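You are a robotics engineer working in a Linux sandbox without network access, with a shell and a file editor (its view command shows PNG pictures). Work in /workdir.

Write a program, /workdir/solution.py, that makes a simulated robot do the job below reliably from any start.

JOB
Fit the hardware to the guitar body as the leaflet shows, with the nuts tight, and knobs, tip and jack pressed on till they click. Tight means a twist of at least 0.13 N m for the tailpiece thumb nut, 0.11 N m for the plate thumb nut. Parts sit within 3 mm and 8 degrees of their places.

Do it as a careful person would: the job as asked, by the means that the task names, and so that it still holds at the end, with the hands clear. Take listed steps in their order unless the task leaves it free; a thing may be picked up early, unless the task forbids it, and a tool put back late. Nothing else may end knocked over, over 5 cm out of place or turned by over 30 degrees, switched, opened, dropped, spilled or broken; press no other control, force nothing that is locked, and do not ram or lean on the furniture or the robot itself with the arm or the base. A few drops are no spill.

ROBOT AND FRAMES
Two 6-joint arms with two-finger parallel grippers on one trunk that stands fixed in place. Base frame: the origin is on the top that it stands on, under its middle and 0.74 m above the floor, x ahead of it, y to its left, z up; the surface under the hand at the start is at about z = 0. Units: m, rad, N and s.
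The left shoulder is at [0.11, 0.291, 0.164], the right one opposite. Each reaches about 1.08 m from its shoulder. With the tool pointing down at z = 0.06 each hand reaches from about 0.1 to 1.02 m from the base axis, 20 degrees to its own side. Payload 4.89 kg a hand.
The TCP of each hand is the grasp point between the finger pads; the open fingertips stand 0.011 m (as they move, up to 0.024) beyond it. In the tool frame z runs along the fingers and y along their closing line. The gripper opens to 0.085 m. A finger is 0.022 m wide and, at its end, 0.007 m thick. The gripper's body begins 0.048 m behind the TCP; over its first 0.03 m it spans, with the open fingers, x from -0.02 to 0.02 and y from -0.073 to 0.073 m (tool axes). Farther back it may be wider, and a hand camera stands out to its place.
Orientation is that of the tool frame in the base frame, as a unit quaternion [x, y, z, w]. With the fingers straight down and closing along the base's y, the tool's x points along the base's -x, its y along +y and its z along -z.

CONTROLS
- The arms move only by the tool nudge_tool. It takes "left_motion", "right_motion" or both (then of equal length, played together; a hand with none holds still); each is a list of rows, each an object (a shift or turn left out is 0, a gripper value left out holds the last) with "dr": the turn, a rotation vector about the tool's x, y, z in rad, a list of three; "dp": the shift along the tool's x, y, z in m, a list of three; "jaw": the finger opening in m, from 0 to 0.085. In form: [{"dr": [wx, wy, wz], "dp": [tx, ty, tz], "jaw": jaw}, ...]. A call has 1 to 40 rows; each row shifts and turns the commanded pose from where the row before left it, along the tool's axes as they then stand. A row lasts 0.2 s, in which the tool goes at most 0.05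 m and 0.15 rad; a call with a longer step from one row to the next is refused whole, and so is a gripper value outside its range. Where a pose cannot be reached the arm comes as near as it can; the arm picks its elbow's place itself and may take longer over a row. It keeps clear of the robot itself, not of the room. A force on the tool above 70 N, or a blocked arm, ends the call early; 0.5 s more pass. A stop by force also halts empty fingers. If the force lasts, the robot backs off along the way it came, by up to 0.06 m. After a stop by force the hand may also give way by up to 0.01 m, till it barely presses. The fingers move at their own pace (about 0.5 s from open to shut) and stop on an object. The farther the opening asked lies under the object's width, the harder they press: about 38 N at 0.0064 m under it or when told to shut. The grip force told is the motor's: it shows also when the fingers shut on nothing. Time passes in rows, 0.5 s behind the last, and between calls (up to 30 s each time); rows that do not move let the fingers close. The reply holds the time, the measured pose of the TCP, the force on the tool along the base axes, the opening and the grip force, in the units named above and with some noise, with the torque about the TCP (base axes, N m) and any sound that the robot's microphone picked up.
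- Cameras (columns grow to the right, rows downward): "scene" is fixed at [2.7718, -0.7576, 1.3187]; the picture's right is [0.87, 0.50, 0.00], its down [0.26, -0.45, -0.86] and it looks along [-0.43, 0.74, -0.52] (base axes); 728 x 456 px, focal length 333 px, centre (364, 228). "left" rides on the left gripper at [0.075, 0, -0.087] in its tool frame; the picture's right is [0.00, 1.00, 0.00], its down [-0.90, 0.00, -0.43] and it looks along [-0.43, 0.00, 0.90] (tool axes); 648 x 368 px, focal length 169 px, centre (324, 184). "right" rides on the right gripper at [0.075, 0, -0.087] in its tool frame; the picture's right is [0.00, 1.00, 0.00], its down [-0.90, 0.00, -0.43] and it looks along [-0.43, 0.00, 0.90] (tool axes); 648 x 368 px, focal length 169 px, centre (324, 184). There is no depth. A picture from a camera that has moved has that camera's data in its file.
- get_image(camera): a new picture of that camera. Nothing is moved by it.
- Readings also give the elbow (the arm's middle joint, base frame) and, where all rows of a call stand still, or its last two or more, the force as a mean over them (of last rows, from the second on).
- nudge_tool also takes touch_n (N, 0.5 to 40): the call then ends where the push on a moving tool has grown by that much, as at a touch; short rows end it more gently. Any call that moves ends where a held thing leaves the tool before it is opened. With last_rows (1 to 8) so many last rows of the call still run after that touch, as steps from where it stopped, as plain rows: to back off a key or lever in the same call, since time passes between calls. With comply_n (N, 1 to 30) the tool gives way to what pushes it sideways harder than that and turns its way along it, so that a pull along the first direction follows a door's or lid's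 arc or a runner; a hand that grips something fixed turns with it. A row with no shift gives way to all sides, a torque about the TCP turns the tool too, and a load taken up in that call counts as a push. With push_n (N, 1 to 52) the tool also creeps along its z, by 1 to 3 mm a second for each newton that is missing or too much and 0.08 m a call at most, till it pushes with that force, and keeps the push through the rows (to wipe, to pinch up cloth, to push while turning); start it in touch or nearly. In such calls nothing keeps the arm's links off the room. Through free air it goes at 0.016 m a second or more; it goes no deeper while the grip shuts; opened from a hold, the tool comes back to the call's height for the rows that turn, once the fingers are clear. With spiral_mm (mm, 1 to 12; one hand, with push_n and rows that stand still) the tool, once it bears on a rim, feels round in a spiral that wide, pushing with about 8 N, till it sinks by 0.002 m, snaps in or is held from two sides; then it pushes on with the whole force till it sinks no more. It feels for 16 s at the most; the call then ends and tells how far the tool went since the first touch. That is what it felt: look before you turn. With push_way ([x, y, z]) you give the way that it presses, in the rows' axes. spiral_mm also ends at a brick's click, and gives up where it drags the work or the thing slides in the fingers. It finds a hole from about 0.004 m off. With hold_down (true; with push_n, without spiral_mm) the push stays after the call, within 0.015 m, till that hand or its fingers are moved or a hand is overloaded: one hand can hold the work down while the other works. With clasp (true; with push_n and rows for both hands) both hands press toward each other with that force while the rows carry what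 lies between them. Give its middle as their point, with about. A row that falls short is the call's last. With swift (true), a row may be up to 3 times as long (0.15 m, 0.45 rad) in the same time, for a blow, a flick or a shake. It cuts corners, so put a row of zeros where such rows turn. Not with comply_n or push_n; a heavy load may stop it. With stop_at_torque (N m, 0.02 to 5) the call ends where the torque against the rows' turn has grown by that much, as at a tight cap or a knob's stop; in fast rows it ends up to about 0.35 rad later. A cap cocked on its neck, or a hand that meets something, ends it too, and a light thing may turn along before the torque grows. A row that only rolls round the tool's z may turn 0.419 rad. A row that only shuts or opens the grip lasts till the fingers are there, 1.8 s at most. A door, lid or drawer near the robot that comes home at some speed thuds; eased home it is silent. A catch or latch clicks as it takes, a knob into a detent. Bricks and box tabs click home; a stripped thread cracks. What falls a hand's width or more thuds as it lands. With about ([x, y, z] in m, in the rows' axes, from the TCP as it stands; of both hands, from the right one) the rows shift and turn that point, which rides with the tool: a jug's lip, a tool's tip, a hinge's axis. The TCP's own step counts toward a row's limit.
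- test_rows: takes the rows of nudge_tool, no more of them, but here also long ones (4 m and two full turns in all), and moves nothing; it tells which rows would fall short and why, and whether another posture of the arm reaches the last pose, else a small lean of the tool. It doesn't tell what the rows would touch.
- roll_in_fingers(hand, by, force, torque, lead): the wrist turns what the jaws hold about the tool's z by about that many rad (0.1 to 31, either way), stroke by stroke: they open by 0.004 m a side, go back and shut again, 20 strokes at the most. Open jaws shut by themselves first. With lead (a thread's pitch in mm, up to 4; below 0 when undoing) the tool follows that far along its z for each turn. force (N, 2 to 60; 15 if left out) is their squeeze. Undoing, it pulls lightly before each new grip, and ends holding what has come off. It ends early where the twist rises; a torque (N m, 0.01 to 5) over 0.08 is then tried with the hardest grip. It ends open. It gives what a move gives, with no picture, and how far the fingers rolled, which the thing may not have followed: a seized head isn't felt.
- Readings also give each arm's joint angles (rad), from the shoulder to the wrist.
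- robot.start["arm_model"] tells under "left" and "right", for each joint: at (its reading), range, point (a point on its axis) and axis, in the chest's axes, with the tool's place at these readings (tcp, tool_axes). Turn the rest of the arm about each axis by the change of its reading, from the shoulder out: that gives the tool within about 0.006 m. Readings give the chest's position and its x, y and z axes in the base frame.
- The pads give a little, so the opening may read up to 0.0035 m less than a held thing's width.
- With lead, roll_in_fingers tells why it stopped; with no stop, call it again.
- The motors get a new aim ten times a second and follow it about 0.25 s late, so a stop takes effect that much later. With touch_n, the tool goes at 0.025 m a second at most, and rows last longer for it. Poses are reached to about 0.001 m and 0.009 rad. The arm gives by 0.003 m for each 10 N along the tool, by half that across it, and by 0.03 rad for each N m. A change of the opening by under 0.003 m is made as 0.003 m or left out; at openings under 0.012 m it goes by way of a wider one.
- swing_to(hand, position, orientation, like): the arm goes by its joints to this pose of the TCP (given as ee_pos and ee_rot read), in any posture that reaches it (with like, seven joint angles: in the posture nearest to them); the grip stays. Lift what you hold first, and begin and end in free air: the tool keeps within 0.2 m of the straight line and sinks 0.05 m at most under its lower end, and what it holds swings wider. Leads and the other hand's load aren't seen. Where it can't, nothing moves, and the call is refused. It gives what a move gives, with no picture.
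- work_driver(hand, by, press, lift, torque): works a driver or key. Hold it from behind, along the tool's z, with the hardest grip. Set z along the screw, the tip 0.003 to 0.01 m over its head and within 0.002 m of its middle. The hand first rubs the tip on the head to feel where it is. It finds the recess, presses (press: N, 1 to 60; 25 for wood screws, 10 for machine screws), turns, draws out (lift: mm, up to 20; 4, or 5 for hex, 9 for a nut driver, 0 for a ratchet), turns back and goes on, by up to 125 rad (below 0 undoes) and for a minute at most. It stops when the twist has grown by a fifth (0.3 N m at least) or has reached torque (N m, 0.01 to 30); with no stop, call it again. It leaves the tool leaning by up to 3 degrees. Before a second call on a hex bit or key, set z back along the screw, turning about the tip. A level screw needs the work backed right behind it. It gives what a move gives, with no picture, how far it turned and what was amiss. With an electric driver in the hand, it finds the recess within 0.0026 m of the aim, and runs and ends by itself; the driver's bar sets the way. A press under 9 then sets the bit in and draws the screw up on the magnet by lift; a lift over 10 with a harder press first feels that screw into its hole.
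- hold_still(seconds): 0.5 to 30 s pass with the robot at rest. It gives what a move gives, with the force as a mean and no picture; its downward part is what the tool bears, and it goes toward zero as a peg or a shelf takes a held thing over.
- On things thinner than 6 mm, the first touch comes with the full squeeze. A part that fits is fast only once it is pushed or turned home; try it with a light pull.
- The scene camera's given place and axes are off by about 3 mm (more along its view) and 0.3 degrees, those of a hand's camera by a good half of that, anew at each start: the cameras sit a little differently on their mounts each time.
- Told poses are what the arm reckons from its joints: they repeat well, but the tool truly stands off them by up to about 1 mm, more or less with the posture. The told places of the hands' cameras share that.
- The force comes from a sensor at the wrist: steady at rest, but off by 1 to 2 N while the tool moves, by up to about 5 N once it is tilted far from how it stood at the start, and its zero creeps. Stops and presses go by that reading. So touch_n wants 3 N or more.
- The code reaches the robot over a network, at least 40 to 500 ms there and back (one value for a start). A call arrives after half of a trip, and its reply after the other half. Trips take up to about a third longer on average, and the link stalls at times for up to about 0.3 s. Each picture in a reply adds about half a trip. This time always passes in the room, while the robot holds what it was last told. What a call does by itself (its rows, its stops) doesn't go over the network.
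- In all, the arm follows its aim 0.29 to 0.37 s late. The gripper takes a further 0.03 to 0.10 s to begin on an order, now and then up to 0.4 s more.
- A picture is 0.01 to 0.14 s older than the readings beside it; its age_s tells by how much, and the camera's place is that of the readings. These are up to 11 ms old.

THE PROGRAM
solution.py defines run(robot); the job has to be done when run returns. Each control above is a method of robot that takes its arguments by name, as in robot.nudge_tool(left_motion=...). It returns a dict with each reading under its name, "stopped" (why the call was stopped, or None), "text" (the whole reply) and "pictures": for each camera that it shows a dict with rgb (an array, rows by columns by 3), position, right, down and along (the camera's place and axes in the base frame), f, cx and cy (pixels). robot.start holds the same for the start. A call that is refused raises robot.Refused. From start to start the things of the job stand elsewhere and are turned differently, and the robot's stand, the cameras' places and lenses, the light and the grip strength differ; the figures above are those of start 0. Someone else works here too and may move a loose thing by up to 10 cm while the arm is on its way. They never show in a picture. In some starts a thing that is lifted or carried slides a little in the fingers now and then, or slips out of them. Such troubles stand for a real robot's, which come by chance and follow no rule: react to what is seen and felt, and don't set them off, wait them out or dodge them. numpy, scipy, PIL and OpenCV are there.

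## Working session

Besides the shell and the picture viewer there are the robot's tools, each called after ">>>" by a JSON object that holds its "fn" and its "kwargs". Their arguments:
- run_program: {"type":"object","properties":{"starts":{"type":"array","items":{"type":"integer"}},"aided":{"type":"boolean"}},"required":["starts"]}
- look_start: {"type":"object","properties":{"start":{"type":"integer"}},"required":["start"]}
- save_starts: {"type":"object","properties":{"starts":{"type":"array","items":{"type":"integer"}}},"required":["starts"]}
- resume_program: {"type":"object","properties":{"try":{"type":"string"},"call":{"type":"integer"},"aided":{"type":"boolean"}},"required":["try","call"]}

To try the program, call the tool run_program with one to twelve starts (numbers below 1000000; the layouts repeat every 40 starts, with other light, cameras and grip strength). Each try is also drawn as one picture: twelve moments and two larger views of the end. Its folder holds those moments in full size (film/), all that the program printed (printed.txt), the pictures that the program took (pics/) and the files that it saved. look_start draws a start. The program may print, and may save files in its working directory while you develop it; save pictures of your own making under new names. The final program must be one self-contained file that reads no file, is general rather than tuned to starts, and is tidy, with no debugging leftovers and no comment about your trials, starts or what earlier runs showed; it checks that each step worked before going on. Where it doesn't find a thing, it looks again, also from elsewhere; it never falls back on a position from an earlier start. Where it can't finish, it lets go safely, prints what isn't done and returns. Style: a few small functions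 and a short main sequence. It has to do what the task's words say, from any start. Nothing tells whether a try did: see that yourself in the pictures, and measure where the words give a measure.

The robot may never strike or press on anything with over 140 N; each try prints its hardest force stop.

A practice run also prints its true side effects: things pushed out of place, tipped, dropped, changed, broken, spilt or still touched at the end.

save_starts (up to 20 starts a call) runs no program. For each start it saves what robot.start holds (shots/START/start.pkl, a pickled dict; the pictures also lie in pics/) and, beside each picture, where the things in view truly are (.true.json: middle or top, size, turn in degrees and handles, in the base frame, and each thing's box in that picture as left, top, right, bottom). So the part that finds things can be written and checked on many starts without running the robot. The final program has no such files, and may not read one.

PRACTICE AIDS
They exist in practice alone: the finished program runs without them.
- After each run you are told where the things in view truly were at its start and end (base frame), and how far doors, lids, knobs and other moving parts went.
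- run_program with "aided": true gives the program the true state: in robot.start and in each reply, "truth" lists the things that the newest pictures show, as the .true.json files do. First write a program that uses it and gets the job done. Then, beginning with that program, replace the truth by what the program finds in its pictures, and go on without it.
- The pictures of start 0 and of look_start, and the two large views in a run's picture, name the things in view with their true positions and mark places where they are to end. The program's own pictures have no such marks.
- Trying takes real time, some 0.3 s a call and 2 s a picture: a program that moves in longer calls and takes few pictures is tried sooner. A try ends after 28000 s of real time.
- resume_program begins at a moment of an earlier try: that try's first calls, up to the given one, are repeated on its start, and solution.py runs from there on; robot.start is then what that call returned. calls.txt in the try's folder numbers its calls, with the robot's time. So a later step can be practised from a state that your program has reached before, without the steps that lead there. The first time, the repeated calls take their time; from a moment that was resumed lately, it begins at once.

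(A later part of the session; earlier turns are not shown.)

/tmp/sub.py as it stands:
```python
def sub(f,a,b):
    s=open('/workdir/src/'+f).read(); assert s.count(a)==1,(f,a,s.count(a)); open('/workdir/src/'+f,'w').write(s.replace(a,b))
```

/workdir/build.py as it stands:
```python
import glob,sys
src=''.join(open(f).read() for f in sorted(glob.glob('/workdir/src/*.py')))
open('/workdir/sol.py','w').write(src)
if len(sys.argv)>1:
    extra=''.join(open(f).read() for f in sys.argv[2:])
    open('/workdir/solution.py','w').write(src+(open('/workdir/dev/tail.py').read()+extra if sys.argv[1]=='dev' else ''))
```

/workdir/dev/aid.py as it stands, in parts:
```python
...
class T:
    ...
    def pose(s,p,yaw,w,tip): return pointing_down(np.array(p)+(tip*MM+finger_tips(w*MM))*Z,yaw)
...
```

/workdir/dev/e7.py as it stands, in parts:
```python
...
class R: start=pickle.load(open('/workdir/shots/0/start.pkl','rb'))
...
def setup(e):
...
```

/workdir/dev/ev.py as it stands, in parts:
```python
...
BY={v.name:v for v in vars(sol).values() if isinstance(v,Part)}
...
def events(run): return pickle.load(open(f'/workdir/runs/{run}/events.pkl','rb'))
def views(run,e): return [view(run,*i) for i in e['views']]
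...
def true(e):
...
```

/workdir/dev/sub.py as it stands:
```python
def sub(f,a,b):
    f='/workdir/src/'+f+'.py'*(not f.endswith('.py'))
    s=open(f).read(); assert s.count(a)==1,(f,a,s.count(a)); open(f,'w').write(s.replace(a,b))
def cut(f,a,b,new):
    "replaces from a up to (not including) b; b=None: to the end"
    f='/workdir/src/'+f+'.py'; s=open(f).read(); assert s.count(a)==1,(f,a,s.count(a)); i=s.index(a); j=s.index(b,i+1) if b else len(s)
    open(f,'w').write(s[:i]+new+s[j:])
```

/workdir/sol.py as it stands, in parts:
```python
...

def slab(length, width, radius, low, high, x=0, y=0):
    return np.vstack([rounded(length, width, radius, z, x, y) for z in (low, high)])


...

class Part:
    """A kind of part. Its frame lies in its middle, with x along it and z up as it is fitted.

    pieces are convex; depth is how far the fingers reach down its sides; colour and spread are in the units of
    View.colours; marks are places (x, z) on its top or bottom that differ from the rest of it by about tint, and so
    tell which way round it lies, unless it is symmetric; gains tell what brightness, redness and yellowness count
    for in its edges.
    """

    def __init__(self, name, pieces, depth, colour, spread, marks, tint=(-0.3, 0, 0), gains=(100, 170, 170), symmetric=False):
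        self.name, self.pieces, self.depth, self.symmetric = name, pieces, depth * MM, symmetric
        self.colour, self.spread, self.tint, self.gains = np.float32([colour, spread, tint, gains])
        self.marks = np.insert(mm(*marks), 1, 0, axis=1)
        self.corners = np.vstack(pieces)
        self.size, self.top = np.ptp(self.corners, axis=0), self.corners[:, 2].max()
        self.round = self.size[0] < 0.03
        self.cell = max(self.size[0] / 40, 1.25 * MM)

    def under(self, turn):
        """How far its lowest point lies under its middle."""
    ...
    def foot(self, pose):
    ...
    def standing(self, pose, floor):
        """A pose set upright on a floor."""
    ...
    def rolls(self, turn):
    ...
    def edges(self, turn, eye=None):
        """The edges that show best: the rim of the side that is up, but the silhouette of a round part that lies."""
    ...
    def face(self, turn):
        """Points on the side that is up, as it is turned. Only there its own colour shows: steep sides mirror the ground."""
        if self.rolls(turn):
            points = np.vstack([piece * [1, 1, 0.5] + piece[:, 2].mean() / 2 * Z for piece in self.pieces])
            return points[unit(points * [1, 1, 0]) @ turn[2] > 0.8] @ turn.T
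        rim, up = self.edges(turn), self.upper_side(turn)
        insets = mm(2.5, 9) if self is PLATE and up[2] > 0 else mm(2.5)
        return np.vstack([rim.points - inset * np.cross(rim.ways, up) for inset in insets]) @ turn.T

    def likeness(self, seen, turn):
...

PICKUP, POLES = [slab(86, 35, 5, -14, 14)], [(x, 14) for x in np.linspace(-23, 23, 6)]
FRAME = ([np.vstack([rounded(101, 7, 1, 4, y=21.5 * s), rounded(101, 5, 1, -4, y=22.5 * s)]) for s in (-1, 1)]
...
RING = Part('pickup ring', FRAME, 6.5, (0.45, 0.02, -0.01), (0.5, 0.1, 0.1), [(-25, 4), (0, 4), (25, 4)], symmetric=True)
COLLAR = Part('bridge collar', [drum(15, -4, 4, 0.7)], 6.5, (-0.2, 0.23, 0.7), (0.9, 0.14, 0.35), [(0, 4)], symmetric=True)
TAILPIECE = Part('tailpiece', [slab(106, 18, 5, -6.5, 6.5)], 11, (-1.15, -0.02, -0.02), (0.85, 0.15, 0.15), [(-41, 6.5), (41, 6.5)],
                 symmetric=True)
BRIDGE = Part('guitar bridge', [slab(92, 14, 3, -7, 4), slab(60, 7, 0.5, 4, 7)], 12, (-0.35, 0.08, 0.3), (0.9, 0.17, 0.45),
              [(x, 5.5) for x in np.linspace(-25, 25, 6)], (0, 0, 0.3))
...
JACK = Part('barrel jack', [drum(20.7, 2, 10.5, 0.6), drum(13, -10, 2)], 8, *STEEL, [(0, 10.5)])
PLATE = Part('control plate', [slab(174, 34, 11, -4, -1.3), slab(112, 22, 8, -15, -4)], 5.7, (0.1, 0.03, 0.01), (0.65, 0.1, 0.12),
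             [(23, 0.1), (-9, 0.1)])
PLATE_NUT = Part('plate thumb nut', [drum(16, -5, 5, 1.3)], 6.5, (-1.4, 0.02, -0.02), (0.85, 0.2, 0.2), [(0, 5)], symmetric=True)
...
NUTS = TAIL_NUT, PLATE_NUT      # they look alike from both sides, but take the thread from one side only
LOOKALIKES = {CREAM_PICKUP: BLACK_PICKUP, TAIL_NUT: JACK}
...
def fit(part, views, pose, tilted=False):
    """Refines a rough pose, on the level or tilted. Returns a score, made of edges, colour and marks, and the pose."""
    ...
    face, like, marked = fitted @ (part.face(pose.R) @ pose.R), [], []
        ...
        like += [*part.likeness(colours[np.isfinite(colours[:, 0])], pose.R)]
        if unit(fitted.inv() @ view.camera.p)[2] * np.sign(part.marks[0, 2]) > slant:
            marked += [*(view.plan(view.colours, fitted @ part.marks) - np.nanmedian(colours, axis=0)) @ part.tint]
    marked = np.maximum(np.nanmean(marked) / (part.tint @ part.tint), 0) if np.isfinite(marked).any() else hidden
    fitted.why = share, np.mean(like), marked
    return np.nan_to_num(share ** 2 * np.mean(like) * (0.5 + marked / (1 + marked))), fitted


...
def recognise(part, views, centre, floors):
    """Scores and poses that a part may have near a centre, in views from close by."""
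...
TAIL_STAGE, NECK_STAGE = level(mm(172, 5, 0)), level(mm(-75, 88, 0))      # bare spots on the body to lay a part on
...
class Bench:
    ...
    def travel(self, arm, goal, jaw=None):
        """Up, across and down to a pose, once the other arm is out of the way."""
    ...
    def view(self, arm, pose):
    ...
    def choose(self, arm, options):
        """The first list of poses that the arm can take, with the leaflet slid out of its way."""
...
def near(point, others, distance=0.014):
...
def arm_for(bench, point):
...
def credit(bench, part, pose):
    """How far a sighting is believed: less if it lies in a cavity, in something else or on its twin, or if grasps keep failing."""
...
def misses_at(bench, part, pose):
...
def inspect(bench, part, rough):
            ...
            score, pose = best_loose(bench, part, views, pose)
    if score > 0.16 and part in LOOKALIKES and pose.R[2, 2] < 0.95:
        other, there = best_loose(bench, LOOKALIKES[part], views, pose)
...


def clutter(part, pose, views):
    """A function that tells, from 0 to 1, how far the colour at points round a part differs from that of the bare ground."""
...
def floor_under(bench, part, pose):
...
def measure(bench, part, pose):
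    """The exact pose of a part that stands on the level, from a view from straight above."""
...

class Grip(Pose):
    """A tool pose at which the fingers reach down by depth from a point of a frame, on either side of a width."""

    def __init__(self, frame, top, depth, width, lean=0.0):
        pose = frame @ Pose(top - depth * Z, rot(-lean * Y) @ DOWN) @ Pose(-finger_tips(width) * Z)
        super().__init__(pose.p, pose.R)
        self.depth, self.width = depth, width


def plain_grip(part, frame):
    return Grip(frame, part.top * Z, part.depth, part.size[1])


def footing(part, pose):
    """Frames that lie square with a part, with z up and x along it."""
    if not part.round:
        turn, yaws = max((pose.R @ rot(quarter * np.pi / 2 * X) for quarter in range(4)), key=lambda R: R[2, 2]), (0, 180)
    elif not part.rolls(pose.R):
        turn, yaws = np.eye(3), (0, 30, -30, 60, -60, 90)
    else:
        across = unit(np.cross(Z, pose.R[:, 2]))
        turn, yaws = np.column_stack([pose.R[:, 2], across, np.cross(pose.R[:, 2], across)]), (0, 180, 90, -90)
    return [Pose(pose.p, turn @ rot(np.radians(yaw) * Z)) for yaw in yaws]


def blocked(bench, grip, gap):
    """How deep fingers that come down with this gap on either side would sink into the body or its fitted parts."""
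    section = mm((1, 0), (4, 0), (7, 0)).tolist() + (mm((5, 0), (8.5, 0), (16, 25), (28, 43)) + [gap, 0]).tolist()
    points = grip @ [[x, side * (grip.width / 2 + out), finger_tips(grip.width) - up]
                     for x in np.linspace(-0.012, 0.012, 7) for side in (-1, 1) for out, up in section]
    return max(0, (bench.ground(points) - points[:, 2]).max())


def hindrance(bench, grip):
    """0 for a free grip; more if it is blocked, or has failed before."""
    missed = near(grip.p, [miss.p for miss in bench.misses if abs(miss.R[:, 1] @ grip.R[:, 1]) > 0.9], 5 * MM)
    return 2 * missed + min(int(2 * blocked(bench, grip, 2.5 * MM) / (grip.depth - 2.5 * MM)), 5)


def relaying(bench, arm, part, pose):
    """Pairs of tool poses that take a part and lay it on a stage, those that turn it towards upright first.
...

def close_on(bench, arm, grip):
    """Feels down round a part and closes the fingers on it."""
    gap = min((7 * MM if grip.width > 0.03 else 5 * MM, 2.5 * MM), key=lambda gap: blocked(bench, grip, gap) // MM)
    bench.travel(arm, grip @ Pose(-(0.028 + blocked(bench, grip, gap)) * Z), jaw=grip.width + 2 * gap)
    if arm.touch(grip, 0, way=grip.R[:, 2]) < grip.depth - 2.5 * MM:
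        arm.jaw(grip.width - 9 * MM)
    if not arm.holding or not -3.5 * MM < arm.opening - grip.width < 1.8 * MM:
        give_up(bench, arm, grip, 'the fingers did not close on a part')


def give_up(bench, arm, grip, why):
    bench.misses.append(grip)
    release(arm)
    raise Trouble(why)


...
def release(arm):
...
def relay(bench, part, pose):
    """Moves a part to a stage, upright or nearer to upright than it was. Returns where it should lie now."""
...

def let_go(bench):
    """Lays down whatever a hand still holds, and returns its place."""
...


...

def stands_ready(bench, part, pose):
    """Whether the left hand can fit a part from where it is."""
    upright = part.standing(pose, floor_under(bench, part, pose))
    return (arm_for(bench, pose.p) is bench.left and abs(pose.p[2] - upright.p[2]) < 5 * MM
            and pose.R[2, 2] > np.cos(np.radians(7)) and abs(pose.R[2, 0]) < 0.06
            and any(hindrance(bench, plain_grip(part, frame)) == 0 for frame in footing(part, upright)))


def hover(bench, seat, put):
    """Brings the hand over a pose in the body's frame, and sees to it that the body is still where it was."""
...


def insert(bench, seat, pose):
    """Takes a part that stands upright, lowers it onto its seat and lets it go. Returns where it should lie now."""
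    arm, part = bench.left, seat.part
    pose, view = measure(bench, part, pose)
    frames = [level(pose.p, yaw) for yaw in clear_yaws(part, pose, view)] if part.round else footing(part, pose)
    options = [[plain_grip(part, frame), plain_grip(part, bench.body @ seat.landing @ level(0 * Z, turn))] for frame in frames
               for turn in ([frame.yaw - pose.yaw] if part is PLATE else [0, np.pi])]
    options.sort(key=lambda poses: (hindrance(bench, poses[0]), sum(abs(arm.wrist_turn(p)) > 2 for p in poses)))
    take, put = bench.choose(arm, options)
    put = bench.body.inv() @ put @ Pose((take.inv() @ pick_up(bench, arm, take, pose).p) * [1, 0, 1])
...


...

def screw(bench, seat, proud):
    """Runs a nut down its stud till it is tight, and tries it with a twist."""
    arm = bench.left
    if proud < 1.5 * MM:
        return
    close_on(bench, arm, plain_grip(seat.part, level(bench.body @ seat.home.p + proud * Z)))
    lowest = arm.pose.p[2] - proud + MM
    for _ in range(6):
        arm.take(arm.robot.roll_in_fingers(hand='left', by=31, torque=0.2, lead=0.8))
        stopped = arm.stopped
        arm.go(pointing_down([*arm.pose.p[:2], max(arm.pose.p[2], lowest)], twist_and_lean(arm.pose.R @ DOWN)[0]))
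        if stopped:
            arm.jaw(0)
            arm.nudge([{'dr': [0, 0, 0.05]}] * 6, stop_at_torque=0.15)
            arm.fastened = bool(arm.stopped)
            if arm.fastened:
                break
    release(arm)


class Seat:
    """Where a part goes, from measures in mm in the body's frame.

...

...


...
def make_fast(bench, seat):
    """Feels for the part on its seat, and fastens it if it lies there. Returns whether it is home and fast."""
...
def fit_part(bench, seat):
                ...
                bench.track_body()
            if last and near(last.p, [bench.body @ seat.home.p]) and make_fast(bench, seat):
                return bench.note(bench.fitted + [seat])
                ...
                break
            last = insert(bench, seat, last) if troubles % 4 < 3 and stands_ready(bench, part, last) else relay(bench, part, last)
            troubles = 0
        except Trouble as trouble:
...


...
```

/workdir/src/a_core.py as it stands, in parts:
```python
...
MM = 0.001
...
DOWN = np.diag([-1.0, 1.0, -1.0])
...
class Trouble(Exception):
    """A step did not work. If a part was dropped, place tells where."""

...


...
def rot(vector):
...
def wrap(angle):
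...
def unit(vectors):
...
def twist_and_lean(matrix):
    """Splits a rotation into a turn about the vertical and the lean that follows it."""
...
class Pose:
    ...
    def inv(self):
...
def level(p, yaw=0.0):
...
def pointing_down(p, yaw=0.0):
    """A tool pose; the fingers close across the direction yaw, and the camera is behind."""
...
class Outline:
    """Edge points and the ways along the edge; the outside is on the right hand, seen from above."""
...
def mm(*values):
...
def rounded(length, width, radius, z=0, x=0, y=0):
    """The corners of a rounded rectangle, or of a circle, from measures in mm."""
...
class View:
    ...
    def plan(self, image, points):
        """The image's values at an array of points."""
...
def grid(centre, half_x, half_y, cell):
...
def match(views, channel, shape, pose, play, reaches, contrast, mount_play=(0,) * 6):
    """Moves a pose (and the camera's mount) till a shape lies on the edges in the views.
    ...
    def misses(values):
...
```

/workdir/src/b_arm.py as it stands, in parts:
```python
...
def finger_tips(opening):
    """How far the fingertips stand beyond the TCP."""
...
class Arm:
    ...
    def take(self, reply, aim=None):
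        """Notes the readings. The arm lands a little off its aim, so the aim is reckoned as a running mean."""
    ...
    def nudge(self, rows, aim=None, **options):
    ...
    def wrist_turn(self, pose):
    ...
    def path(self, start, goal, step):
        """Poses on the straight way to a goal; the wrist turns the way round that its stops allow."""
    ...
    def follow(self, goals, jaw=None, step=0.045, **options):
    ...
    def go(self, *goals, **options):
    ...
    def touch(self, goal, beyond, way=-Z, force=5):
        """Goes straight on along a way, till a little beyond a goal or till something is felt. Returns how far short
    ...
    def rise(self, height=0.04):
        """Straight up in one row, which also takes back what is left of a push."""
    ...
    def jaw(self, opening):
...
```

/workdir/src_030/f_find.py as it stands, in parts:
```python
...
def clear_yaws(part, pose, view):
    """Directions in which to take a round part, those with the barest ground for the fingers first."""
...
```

View /workdir/pics/m.png

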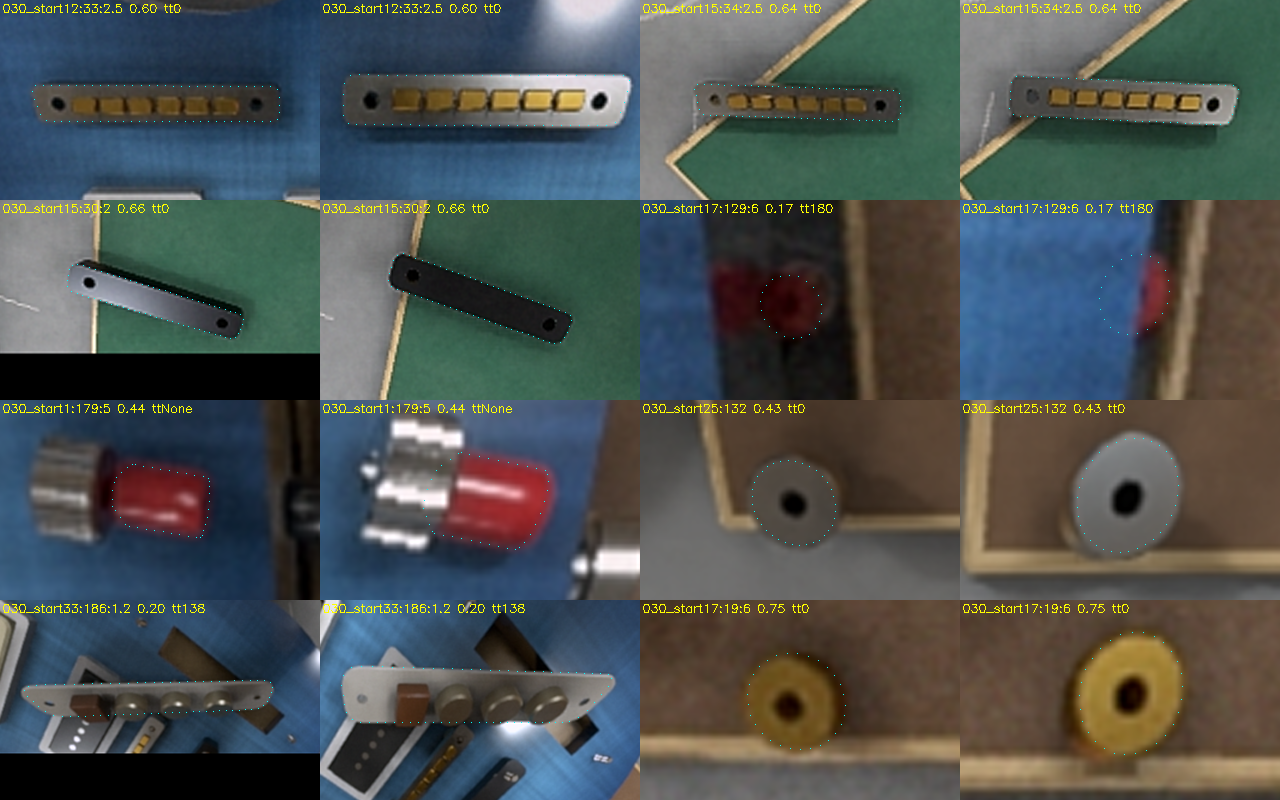

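```bash
cd /workdir/dev; cat > t22.py <<'E'
from e7 import *
import collections
def job(a):
    run,i=a; e=EV[run][i]; part=BY[e['part']]; V=views(run,e); p=Pose(*e['pose']); out=[]
    rim=part.edges(p.R); nrm=np.cross(rim.ways,Z)
    for grow in (-1,-0.5,0,0.5):
        o=Outline(rim.points+grow*MM*nrm,rim.ways); q=p
        for _ in range(2): q,share,_=match(V,lambda v:v.colours*part.gains,lambda eye:o,q,(0.003,0.003,0.004,0,0,0.1*(not part.round)),(3,2,2,1.5),6)
        out.append((share,(q.p[2]-p.p[2])*1e3))
    return part.name,round(p.p[2]-part.under(p.R),4)>0.03,out
EV={};J=[];n=collections.Counter()
for run in sorted(os.path.basename(os.path.dirname(r)) for r in glob.glob('/workdir/runs/0[23][90]*/events.pkl')):
    EV[run]=events(run); m=collections.Counter()
    for i,e in enumerate(EV[run]):
        t=true(e)
        if t and t['tilt']==0 and e['pose'] and e['pose'][1][2,2]>0.999999 and np.linalg.norm(e['pose'][0]-t['centre'])<0.005 and m[e['part']]<2: m[e['part']]+=1; J.append((run,i))
with mp.Pool(2) as P: rows=P.map(job,J,4)
for k in sorted({r[:2] for r in rows}):
    a=np.array([r[2] for r in rows if r[:2]==k]); print(f'{k[0]:20s}',k[1],len(a),'share',np.median(a[...,0],axis=0).round(2),'dz',np.median(a[...,1],axis=0).round(1))
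E
export OMP_NUM_THREADS=1; time python3 t22.py
```

```text
barrel jack          False 5 share [0.69 0.87 0.87 0.81] dz [0.8 0.7 0.4 0.1]
barrel jack          True 10 share [0.55 0.94 0.98 0.95] dz [0.7 0.3 0.2 0. ]
black pickup         False 13 share [0.78 0.77 0.8  0.72] dz [-1.1 -1.4 -1.6 -2.3]
black pickup         True 12 share [0.78 0.8  0.79 0.76] dz [-1.6 -1.7 -1.5 -1.9]
bridge collar        False 36 share [0.58 0.73 0.82 0.88] dz [-2.7 -2.2 -2.4 -2.8]
control plate        False 16 share [0.33 0.57 0.97 0.94] dz [ 0.6 -0.5 -1.  -1.1]
control plate        True 4 share [0.36 0.36 0.83 0.91] dz [ 1.5 -0.1 -0.9 -0.9]
cream pickup         False 9 share [0.42 0.66 0.8  0.81] dz [-0.7 -1.3 -2.  -2.1]
cream pickup         True 16 share [0.47 0.52 0.74 0.74] dz [ 0.1 -1.1 -1.5 -1.7]
guitar bridge        False 16 share [0.55 0.73 0.83 0.85] dz [ 0.  -0.7 -0.8 -0.9]
guitar bridge        True 13 share [0.6  0.82 0.85 0.89] dz [-0.8 -1.1 -1.2 -1.5]
guitar knob          False 23 share [0.83 0.92 0.93 0.88] dz [ 0.3  0.2  0.1 -0.1]
guitar knob          True 3 share [0.76 0.87 0.89 0.86] dz [-0.2  0.1 -0.1 -0.1]
pickup ring          False 19 share [0.49 0.87 0.96 0.96] dz [ 0.4  0.2  0.  -0. ]
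pickup ring          True 17 share [0.34 0.83 0.93 0.92] dz [0.5 0.5 0.5 0.5]
plate thumb nut      False 25 share [0.86 0.78 0.71 0.84] dz [ 0.8  0.3 -1.6 -3.2]
plate thumb nut      True 1 share [0.78 0.79 0.84 0.83] dz [ 1.5  1.1  0.5 -0.5]
switch tip           False 4 share [0.63 0.65 0.89 0.9 ] dz [ 2.4  0.1 -0.6 -0.6]
switch tip           True 1 share [0.24 0.86 0.96 0.96] dz [ 0.5  0.1  0.  -0. ]
tailpiece            False 21 share [0.84 0.91 0.93 0.91] dz [-0.5 -0.8 -1.1 -1.3]
tailpiece            True 12 share [0.81 0.81 0.83 0.74] dz [ 0.2 -0.4 -0.7 -1.1]
tailpiece thumb nut  False 35 share [0.92 0.96 0.96 0.88] dz [0.5 0.4 0.4 0.2]
real	0m17.248s
user	0m29.214s
sys	0m3.142s
```

```bash
cd /workdir; cat > /tmp/e3.py <<'E'
import sys; sys.path.insert(0,'/workdir/dev')
from sub import *
cut('d_parts','def slab','class Part','''def slab(length, width, radius, low, high, bevel=0):
    return np.vstack([rounded(length - 2 * inset, width - 2 * inset, radius - inset, z)
                      for inset, z in {(0, low), (0, high - bevel), (bevel, high)}])


def drum(diameter, low, high, bevel=0):
    return slab(diameter, diameter, diameter / 2, low, high, bevel)


''')
sub('d_parts','slab(86, 35, 5, -14, 14)','slab(86, 35, 5, -14, 14, 1.5)')
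sub('d_parts','drum(15, -4, 4, 0.7)','drum(15.2, -4, 4, 1.5)')
sub('d_parts','slab(106, 18, 5, -6.5, 6.5)','slab(106, 18, 5, -6.5, 6.5, 0.7)')
sub('d_parts','slab(92, 14, 3, -7, 4), slab(60, 7, 0.5, 4, 7)','slab(92, 14, 3, -7, 3), slab(60, 7, 0.5, 3, 7)')
sub('d_parts','slab(174, 34, 11, -4, -1.3)','slab(174, 34, 11, -4, -1.3, 0.9)')
sub('f_find',"if score > 0.16 and part in LOOKALIKES and pose.R[2, 2] < 0.95:","if part in LOOKALIKES and 0.16 < score and (score < 0.7 or pose.R[2, 2] < 0):")
E
python3 /tmp/e3.py; python3 build.py; cd dev; cat > t23.py <<'E'
from e7 import *
for a in sys.argv[1:]:
    run,i=a.split(':'); e=events(run)[int(i)]; part=BY[e['part']]; t=true(e); setup(e); V=views(run,e)
    r=sorted(recognise(part,V,e['centre'],e['floors']),key=lambda x:-x[0]); seen=set()
    print(a,t)
    for s,p in r:
        k=(round(np.degrees(np.arccos(min(1,p.R[2,2])))/10),round(p.yaw))
        if k not in seen and len(seen)<5: seen.add(k); print(f'  {s:.2f} credit {credit(b,part,p):.2f} t{np.degrees(np.arccos(min(1,p.R[2,2]))):.0f} yaw{np.degrees(p.yaw):.0f}',((p.p-t['centre'])*1e3).round(),np.round(p.why,2),'foot',round(part.foot(p)*1e3))
E
export OMP_NUM_THREADS=1; python3 t23.py 030_start33:186 030_start15:181 030_start15:182 030_start33:184
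```

```text
030_start33:186 {'name': 'control plate', 'centre': [0.502, 0.234, 0.061], 'size': [0.174, 0.034, 0.03], 'yaw': 129.0, 'tilt': 138, 'foot_top_z': [0.028, 0.095]}
  0.20 credit 1.00 t35 yaw129 [1. 3. 3.] [0.55 0.65 1.72] foot 39
  0.17 credit 1.00 t145 yaw129 [-1.  0. -2.] [0.56 0.71 0.5 ] foot 41
  0.16 credit 1.00 t145 yaw-51 [-1.  0. -2.] [0.54 0.71 0.5 ] foot 41
  0.15 credit 1.00 t35 yaw-51 [1. 3. 3.] [0.55 0.65 0.6 ] foot 39
  0.13 credit 0.00 t100 yaw-49 [ -4. -12. -23.] [0.6  0.47 0.5 ] foot 15
030_start15:181 {'name': 'control plate', 'centre': [0.599, 0.297, 0.081], 'size': [0.174, 0.034, 0.03], 'yaw': 151.0, 'tilt': 50, 'foot_top_z': [0.054, 0.107]}
  0.45 credit 1.00 t45 yaw-28 [ 1. -0.  0.] [0.75 0.8  1.5 ] foot 60
  0.35 credit 1.00 t135 yaw-28 [-2. -4. -4.] [0.76 0.83 0.5 ] foot 63
  0.35 credit 1.00 t135 yaw152 [-2. -4. -4.] [0.75 0.83 0.5 ] foot 63
  0.30 credit 1.00 t45 yaw152 [ 1. -0.  0.] [0.76 0.8  0.31] foot 60
  0.12 credit 1.00 t77 yaw-28 [  6. -12.  -6.] [0.45 0.77 0.5 ] foot 54
030_start15:182 {'name': 'control plate', 'centre': [0.599, 0.297, 0.081], 'size': [0.174, 0.034, 0.03], 'yaw': 151.0, 'tilt': 50, 'foot_top_z': [0.054, 0.107]}
  0.53 credit 1.00 t45 yaw-28 [ 1. -0.  1.] [0.79 0.8  1.9 ] foot 61
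  0.40 credit 1.00 t135 yaw152 [-1. -4. -4.] [0.8  0.83 0.5 ] foot 63
  0.40 credit 1.00 t135 yaw-28 [-1. -4. -4.] [0.8  0.83 0.5 ] foot 63
  0.39 credit 1.00 t45 yaw152 [ 1. -0.  1.] [0.81 0.8  0.46] foot 61
  0.08 credit 1.00 t63 yaw-28 [  1.   0. -12.] [0.35 0.68 0.73] foot 50Traceback (most recent call last):
  File "/workdir/dev/t23.py", line 7, in <module>
    k=(round(np.degrees(np.arccos(min(1,p.R[2,2])))/10),round(p.yaw))
       ~~~~~^^^^^^^^^^^^^^^^^^^^^^^^^^^^^^^^^^^^^^^^^^^
ValueError: cannot convert float NaN to integer
```

```bash
cd /workdir; cat > /tmp/e4.py <<'E'
import sys; sys.path.insert(0,'/workdir/dev')
from sub import *
sub('d_parts','''        insets = mm(2.5, 9) if self is PLATE and up[2] > 0 else mm(2.5)
        return np.vstack([rim.points - inset * np.cross(rim.ways, up) for inset in insets]) @ turn.T
''','''        inset = 8.5 * MM if self is PLATE and up[2] > 0 else min(2.5 * MM, self.size[1] / 6)
        return (rim.points - inset * np.cross(rim.ways, up)) @ turn.T
''')
E
python3 /tmp/e4.py; python3 build.py; cd dev; export OMP_NUM_THREADS=1; python3 t23.py 030_start33:186 030_start15:181; python3 - <<'E'
from e7 import *
warnings.simplefilter('error')
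import traceback
run='030_start33'; e=events(run)[184]; setup(e)
np.seterr(invalid='raise')
warnings.simplefilter('ignore')
V=views(run,e)
f=sol.fit
def g(part,V,p,tilted=False):
    with np.errstate(invalid='ignore'):
        r=f(part,V,p,tilted)
    if not np.isfinite(r[1].R).all() or not np.isfinite(p.R).all(): print('nan',np.isfinite(p.R).all(),tilted,p.p,p.R[2])
    return r
sol.fit=g
np.seterr(invalid='ignore')
r=recognise(PLATE,V,e['centre'],e['floors']); print(len(r), [ (s,p.R[2,2]) for s,p in r if not abs(p.R[2,2])<=1])
E
```

```text
030_start33:186 {'name': 'control plate', 'centre': [0.502, 0.234, 0.061], 'size': [0.174, 0.034, 0.03], 'yaw': 129.0, 'tilt': 138, 'foot_top_z': [0.028, 0.095]}
  0.17 credit 1.00 t35 yaw129 [1. 3. 3.] [0.54 0.6  1.37] foot 39
  0.17 credit 1.00 t145 yaw129 [-1.  0. -2.] [0.56 0.71 0.5 ] foot 41
  0.16 credit 1.00 t145 yaw-51 [-1.  0. -2.] [0.55 0.71 0.5 ] foot 41
  0.11 credit 1.00 t35 yaw-51 [1. 3. 3.] [0.55 0.6  0.25] foot 39
  0.10 credit 1.00 t92 yaw129 [-3. -5. 10.] [0.44 0.66 0.5 ] foot 50
030_start15:181 {'name': 'control plate', 'centre': [0.599, 0.297, 0.081], 'size': [0.174, 0.034, 0.03], 'yaw': 151.0, 'tilt': 50, 'foot_top_z': [0.054, 0.107]}
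  0.43 credit 1.00 t45 yaw-28 [ 1. -0.  0.] [0.75 0.78 1.41] foot 60
  0.35 credit 1.00 t135 yaw-28 [-2. -4. -4.] [0.76 0.83 0.5 ] foot 63
  0.35 credit 1.00 t135 yaw152 [-2. -4. -4.] [0.75 0.82 0.5 ] foot 63
  0.27 credit 1.00 t45 yaw152 [ 1. -0.  0.] [0.76 0.78 0.21] foot 60
  0.12 credit 1.00 t77 yaw-28 [  6. -12.  -6.] [0.45 0.77 0.5 ] foot 54
56 [(np.float64(0.004241985889930325), np.float64(-1.0000000000000002)), (np.float64(0.018783784386107328), np.float64(-1.0000000000000002))]Exception ignored in: <_io.FileIO name='/workdir/runs/030_start33/events.pkl' mode='rb' closefd=True>
Traceback (most recent call last):
  File "/workdir/dev/ev.py", line 16, in events
    def events(run): return pickle.load(open(f'/workdir/runs/{run}/events.pkl','rb'))
ResourceWarning: unclosed file <_io.BufferedReader name='/workdir/runs/030_start33/events.pkl'>
```

```bash
cd /workdir; cat > /tmp/e5.py <<'E'
import sys; sys.path.insert(0,'/workdir/dev')
from sub import *
sub('d_parts','''        self.colour, self.spread, self.tint, self.gains = np.float32([colour, spread, tint, gains])
        self.marks = np.insert(mm(*marks), 1, 0, axis=1)
''','''        self.colour, self.spread, self.gains = np.float32([colour, spread, gains])
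        self.marks, self.tint = np.insert(mm(*marks), 1, 0, axis=1), np.array(tint)
''')
sub('d_parts','[(23, 0.1), (-9, 0.1)])','[(23, 0.1), (-9, 0.1), (48, -15)], [(-0.3, 0, 0), (-0.3, 0, 0), (0, 0.15, 0)])')
sub('d_parts','''        if unit(fitted.inv() @ view.camera.p)[2] * np.sign(part.marks[0, 2]) > slant:
            marked += [*(view.plan(view.colours, fitted @ part.marks) - np.nanmedian(colours, axis=0)) @ part.tint]
    marked = np.maximum(np.nanmean(marked) / (part.tint @ part.tint), 0) if np.isfinite(marked).any() else hidden
''','''        tints = view.plan(view.colours, fitted @ part.marks) - np.nanmedian(colours, axis=0)
        shown = unit(fitted.inv() @ view.camera.p)[2] * np.sign(part.marks[:, 2]) > slant
        marked += [*((tints * part.tint).sum(axis=1) / (part.tint ** 2).sum(axis=-1))[shown]]
    marked = np.maximum(np.nanmean(marked), 0) if np.isfinite(marked).any() else hidden
''')
cut('g_hold','class Grip','def close_on','''class Grip(Pose):
    """A tool pose at which the fingers reach down by depth from a point of a frame, on either side of a width.

    They still hold if they stop short by spare, which leaves them at least the depth least.
    """

    def __init__(self, frame, top, depth, width, lean=0.0, least=3.5 * MM):
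        pose = frame @ Pose(top - depth * Z, rot(-lean * Y) @ DOWN) @ Pose(-finger_tips(width) * Z)
        super().__init__(pose.p, pose.R)
        self.width, self.spare = width, max(depth - least, 1.5 * MM)

    def fingers(self, gap):
        """Points on the ends and the backs of fingers that come down with this gap on either side."""
        section = mm((1, 0), (4, 0), (7, 0)).tolist() + (mm((5, 0), (8.5, 0), (16, 25), (28, 43)) + [gap, 0]).tolist()
        return self @ [[[x, side * (self.width / 2 + out), finger_tips(self.width) - up]
                        for x in np.linspace(-0.012, 0.012, 7) for side in (-1, 1)] for out, up in section]


def plain_grip(part, frame):
    return Grip(frame, part.top * Z, part.depth, part.size[1])


def footing(part, pose):
    """Frames that lie square with a part, with z up and x along it. A plate that leans much is taken by its upper edge."""
    if not part.round:
        turns = [pose.R @ rot(quarter * np.pi / 2 * X) for quarter in range(4)]
        turn, yaws = turns[np.argmax([R[2, 2] + 0.35 * (part is PLATE) * (i % 2) for i, R in enumerate(turns)])], (0, 180)
    elif not part.rolls(pose.R):
        turn, yaws = np.eye(3), (0, 20, -20, 45, -45, 70, -70, 90)
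    else:
        across = unit(np.cross(Z, pose.R[:, 2]))
        turn, yaws = np.column_stack([pose.R[:, 2], across, np.cross(pose.R[:, 2], across)]), (0, 180, 90, -90)
    return [Pose(pose.p, turn @ rot(np.radians(yaw) * Z)) for yaw in yaws]


def blocked(bench, points):
    """How deep some points lie in the body or its fitted parts."""
    return max(0, (bench.ground(points) - points[..., 2]).max())


def hindrance(bench, grip):
    """Below 1 for a grip that only looks crowded; more if it is blocked, or has failed before."""
    missed = near(grip.p, [miss.p for miss in bench.misses if abs(miss.R[:, 1] @ grip.R[:, 1]) > 0.9], 5 * MM)
    fingers = grip.fingers(3.5 * MM)
    return 2 * missed + min(int(2 * blocked(bench, grip.fingers(2.5 * MM)) / grip.spare), 5) + 0.99 * bench.clutter(fingers[1:5]).mean()


def relaying(bench, arm, part, pose):
    """Pairs of tool poses that take a part and lay it on a stage, those that turn it towards upright first.

    A round part is taken with the hand leaning a little and put down with the hand almost level. A long one is taken
    by its upper edge and put down on its lower edge, past the point at which it topples.
    """
    at_tail = arm is bench.left and not near(pose.p, [bench.body @ TAIL_STAGE.p], 0.04)
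    either_way, turning, plain = part.symmetric and part not in NUTS, [], []
    for frame in footing(part, pose):
        held = frame.inv() @ pose
        corners, up = held @ part.corners, held.R[:, 2]
        high, (length, width, height) = corners.max(axis=0), np.ptp(corners, axis=0)
        top, least = high - [length / 2, width / 2, 0], height / 2 + 2 * MM if part.rolls(pose.R) else 3.5 * MM
        offsets = np.array([0, -1, 1]) * max(0.36 * length, 8 * MM)

        def laid(grip, stage, turn):
            return [grip, bench.body @ stage @ Pose(-(corners @ turn[2]).min() * Z, turn) @ frame.inv() @ grip]

        spans = [(0, width)] + [(side * 0.0215, 0.007) for side in (-1, 1) if part is RING and up[2] > 0.7]
        for x, (y, span) in product(offsets, spans):
            grip = Grip(frame, top + [x, y, 0], part.depth if up[2] > 0.9 else min(height - 2 * MM, 0.02), span, 0, least)
            plain.append(laid(grip, TAIL_STAGE if at_tail else NECK_STAGE, rot((at_tail and not part.round) * -np.pi / 2 * Z)))
        if arm is bench.right or up[2] > 0.7:
            continue
        if not part.round:
            turns = [rot(np.radians(55) * Y) @ rot(side * np.pi / 2 * Z) for side in (-1, 1)]
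            edge = corners[corners[:, 2] > high[2] - 3 * MM, 1]
            for x in offsets:
                grip = Grip(frame, [x, (edge.min() + edge.max()) / 2, high[2]], (4 if height < 0.02 else 7) * MM, np.ptp(edge))
                turning += [laid(grip, TAIL_STAGE, turn) for turn in turns if turn[2] @ up > -0.7 or either_way]
        elif abs(up[1]) < 0.7 and (up[0] < 0.7 or either_way):
            grip = Grip(frame, high - [12 * MM, width / 2, 0], height - 4 * MM, width, np.radians(15), least)
            turning += [laid(grip, TAIL_STAGE, rot(yaw * Z) @ rot(np.pi / 2 * Y)) for yaw in np.radians([-10, -25, -40])]
    options = (sorted(turning, key=lambda poses: abs(arm.wrist_turn(poses[1])) > 1.6)
               + sorted(plain, key=lambda poses: max(abs(arm.wrist_turn(p)) for p in poses) > 2))
    return sorted(options, key=lambda poses: hindrance(bench, poses[0]) // 0.12)


''')
cut('g_hold','def close_on','def give_up','''def close_on(bench, arm, grip):
    """Feels down round a part and closes the fingers on it."""
    gap = min((7 * MM if grip.width > 0.03 else 5 * MM, 2.5 * MM), key=lambda gap: blocked(bench, grip.fingers(gap)) // MM)
    bench.travel(arm, grip @ Pose(-(0.028 + blocked(bench, grip.fingers(gap))) * Z), jaw=grip.width + 2 * gap)
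    if arm.touch(grip, 0, way=grip.R[:, 2]) < grip.spare:
        if arm.stopped:
            arm.go(arm.aim + 1.3 * MM * Z)
        arm.jaw(grip.width - 9 * MM)
    if not arm.holding or not -3.5 * MM < arm.opening - grip.width < 1.8 * MM:
        give_up(bench, arm, grip, 'the fingers did not close on a part')


''')
sub('g_hold','''def let_go(bench):''','''def hemmed_in(bench, part, pose):
    """Whether grasps keep failing at a part's place, or none is free."""
    best, _ = relaying(bench, arm_for(bench, pose.p), part, pose)[0]
    return misses_at(bench, part, pose) % 3 == 2 or hindrance(bench, best) >= 2 and misses_at(bench, part, pose) % 3 == 0


def drag(bench, part, pose):
    """Presses shut fingertips on a part and draws it to where there is more room. Returns where it should lie now."""
    arm, frame, foot = arm_for(bench, pose.p), footing(part, pose)[0], part.foot(pose)
    half = abs(frame.inv() @ pose @ part.corners).max(axis=0)[:2]
    area, margin = (frame @ grid(0, *half + more, 3 * MM) for more in (-MM, 12 * MM))

    def crowded(points):
        ground = bench.ground(points)
        return np.maximum(bench.clutter(points), ((ground > foot + 3 * MM) | (ground < foot - 0.025)).ravel()).mean()

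    shifts = [way * rot(angle * Z) @ X for way in (0.012, 0.025, 0.045) for angle in frame.yaw + np.arange(12) * np.pi / 6]
    costs = [crowded(area + shift / 2) + crowded(area + shift) + crowded(margin + shift) + 2 * np.linalg.norm(shift) for shift in shifts]
    options = []
    for piece, turn, x, y in product(part.pieces, (0, np.pi / 2), mm(0, -8, 8), mm(0, -4, 4)):
        corners = pose @ piece
        top = [*corners.mean(axis=0)[:2], corners[:, 2].max()]
        tips = Grip(level(top, wrap(2 * (frame.yaw + turn)) / 2), np.array([x, y, 0]), 0, 0)
        ends = tips.fingers(0)
        own = hindrance(bench, tips) + blocked(bench, pose.inv() @ ends) * 0 + 5 * np.hypot(x, y)
        options += [(own + cost + 300 * blocked(bench, np.linspace(ends, ends + shift, 4)), [tips, tips + shift])
                    for shift, cost in zip(shifts, costs)]
    tips, end = bench.choose(arm, [poses for _, poses in sorted(options, key=lambda option: option[0])[:40]])
    bench.misses.append(tips)
    bench.travel(arm, tips + 0.025 * Z, jaw=0)
    if abs(arm.touch(tips, 0.008)) < 0.007:
        arm.follow([arm.aim + (end.p - tips.p)], step=2 * MM, push_n=4)
    arm.rise(0.05)
    return pose + (arm.pose.p - tips.p) * [1, 1, 0]


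def let_go(bench):''')
sub('g_hold','+ blocked(bench, pose.inv() @ ends) * 0 ','')
cut('h_fit','def stands_ready','def hover','''def stands_ready(bench, part, pose):
    """Whether the left hand can fit a part from where it is."""
    upright = part.standing(pose, floor_under(bench, part, pose))
    return (arm_for(bench, pose.p) is bench.left and abs(pose.p[2] - upright.p[2]) < 5 * MM
            and pose.R[2, 2] > 0.9 and max(abs(pose.R[2] * part.size)[:2]) < 6 * MM
            and any(hindrance(bench, plain_grip(part, frame)) < 1 for frame in footing(part, upright)))


''')
sub('h_fit','''    pose, view = measure(bench, part, pose)
    frames = [level(pose.p, yaw) for yaw in clear_yaws(part, pose, view)] if part.round else footing(part, pose)
    options = [[plain_grip(part, frame), plain_grip(part, bench.body @ seat.landing @ level(0 * Z, turn))] for frame in frames
               for turn in ([frame.yaw - pose.yaw] if part is PLATE else [0, np.pi])]
    options.sort(key=lambda poses: (hindrance(bench, poses[0]), sum(abs(arm.wrist_turn(p)) > 2 for p in poses)))
''','''    pose = measure(bench, part, pose)
    options = [[plain_grip(part, frame), plain_grip(part, bench.body @ seat.landing @ level(0 * Z, turn))]
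               for frame in footing(part, pose) for turn in ([frame.yaw - pose.yaw] if part is PLATE else [0, np.pi])]
    options.sort(key=lambda poses: (hindrance(bench, poses[0]) // 0.04, sum(abs(arm.wrist_turn(p)) > 2 for p in poses)))
''')
cut('h_fit','def screw','class Seat','''def screw(bench, seat, proud):
    """Runs a nut down its stud till it is tight, and tries it with a twist. One that is upside down only slides down."""
    arm, place, down = bench.left, bench.body @ seat.home + proud * Z, proud < 1.5 * MM
    close_on(bench, arm, plain_grip(seat.part, level(place.p)))
    lowest = arm.pose.p[2] - proud + MM
    for turn in [12] if down else [31] * 6:
        arm.take(arm.robot.roll_in_fingers(hand='left', by=turn, torque=0.2, lead=0.8))
        stopped = arm.stopped
        arm.go(pointing_down([*arm.pose.p[:2], max(arm.pose.p[2], lowest)], twist_and_lean(arm.pose.R @ DOWN)[0]))
        if stopped:
            arm.jaw(0)
            arm.nudge([{'dr': [0, 0, 0.05]}] * 6, stop_at_torque=0.15)
            arm.fastened = bool(arm.stopped)
            if arm.fastened:
                break
    release(arm)
    if down and not arm.fastened:
        raise Trouble(f'the {seat.part.name} does not take the thread', place @ Pose(R=rot(np.pi * X)))


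''')
sub('h_fit','''            if last and near(last.p, [bench.body @ seat.home.p]) and make_fast(bench, seat):''','''            if last and last.R[2, 2] > 0 and near(last.p, [bench.body @ seat.home.p]) and make_fast(bench, seat):''')
sub('h_fit','''            last = insert(bench, seat, last) if troubles % 4 < 3 and stands_ready(bench, part, last) else relay(bench, part, last)
''','''            if hemmed_in(bench, part, last):
                last = drag(bench, part, last)
            elif troubles % 4 < 3 and stands_ready(bench, part, last):
                last = insert(bench, seat, last)
            else:
                last = relay(bench, part, last)
''')
sub('a_core','If a part was dropped, place tells where.','place tells where and how a part was left, if that is known.')
E
python3 /tmp/e5.py; python3 build.py; cd dev; export OMP_NUM_THREADS=1; python3 t23.py 030_start33:186 030_start15:181; cat t10.py
```

```text
030_start33:186 {'name': 'control plate', 'centre': [0.502, 0.234, 0.061], 'size': [0.174, 0.034, 0.03], 'yaw': 129.0, 'tilt': 138, 'foot_top_z': [0.028, 0.095]}
  0.23 credit 1.00 t145 yaw-51 [-1.  0. -2.] [0.55 0.71 2.48] foot 41
  0.17 credit 1.00 t35 yaw129 [1. 3. 3.] [0.54 0.6  1.37] foot 39
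  0.11 credit 1.00 t35 yaw-51 [1. 3. 3.] [0.55 0.6  0.25] foot 39
  0.10 credit 1.00 t145 yaw129 [-1.  0. -2.] [0.56 0.71 0.  ] foot 41
  0.10 credit 1.00 t92 yaw129 [-3. -5. 10.] [0.44 0.66 0.5 ] foot 50
030_start15:181 {'name': 'control plate', 'centre': [0.599, 0.297, 0.081], 'size': [0.174, 0.034, 0.03], 'yaw': 151.0, 'tilt': 50, 'foot_top_z': [0.054, 0.107]}
  0.43 credit 1.00 t45 yaw-28 [ 1. -0.  0.] [0.75 0.78 1.41] foot 60
  0.34 credit 1.00 t135 yaw152 [-2. -4. -4.] [0.75 0.82 0.46] foot 63
  0.27 credit 1.00 t45 yaw152 [ 1. -0.  0.] [0.76 0.78 0.21] foot 60
  0.21 credit 1.00 t135 yaw-28 [-2. -4. -4.] [0.76 0.83 0.  ] foot 63
  0.12 credit 1.00 t77 yaw-28 [  6. -12.  -6.] [0.45 0.77 0.5 ] foot 54
from ev import *
class R: start=pickle.load(open('/workdir/shots/0/start.pkl','rb'))
b=Bench(R); b.body=level([0.57,0.3,BODY_TOP],np.pi/2); b.leaflet=ASIDE; b.note(SEATS)
cv2.imwrite('/workdir/pics/m.png',np.hstack([np.uint8(body_relief(f)/0.075*255)[40:520,120:480] for f in ([],SEATS[:3],SEATS)]))
b.note(SEATS[:3])
print(b.floors(b.body@mm(0,50,0)),b.floors(b.body@mm(300,0,0)))
p=b.body@Pose(mm(-43,20,11),rot(np.pi/2*Z)@rot(0.25*X))
for o in relaying(b,b.left,RING,p)[:5]: print(hindrance(b,o[0]),((p.inv()@o[0].p)*1e3).round(),o[0].width,((b.body.inv()@o[1].p)*1e3).round())
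for part,R_ in ((BRIDGE,rot(np.pi/2*X)),(RING,rot(np.pi/2*X)),(KNOB,rot(np.pi/2*X)),(COLLAR,rot(np.pi/2*X)),(JACK,rot(np.pi*X)),(CREAM_PICKUP,rot(np.pi*X)),(KNOB,np.eye(3))):
    p=b.body@Pose(mm(-75,88,0)+part.under(R_)*Z,R_); o=b.choose(b.left,relaying(b,b.left,part,p)); q=o[1]@o[0].inv()@p
    print(part.name,hindrance(b,o[0]),(o[1].R[:,2]).round(2),q.R[:,2].round(2),round((part.foot(q)-BODY_TOP)*1e3,1),stands_ready(b,part,p),is_loose(b,part,p))
```

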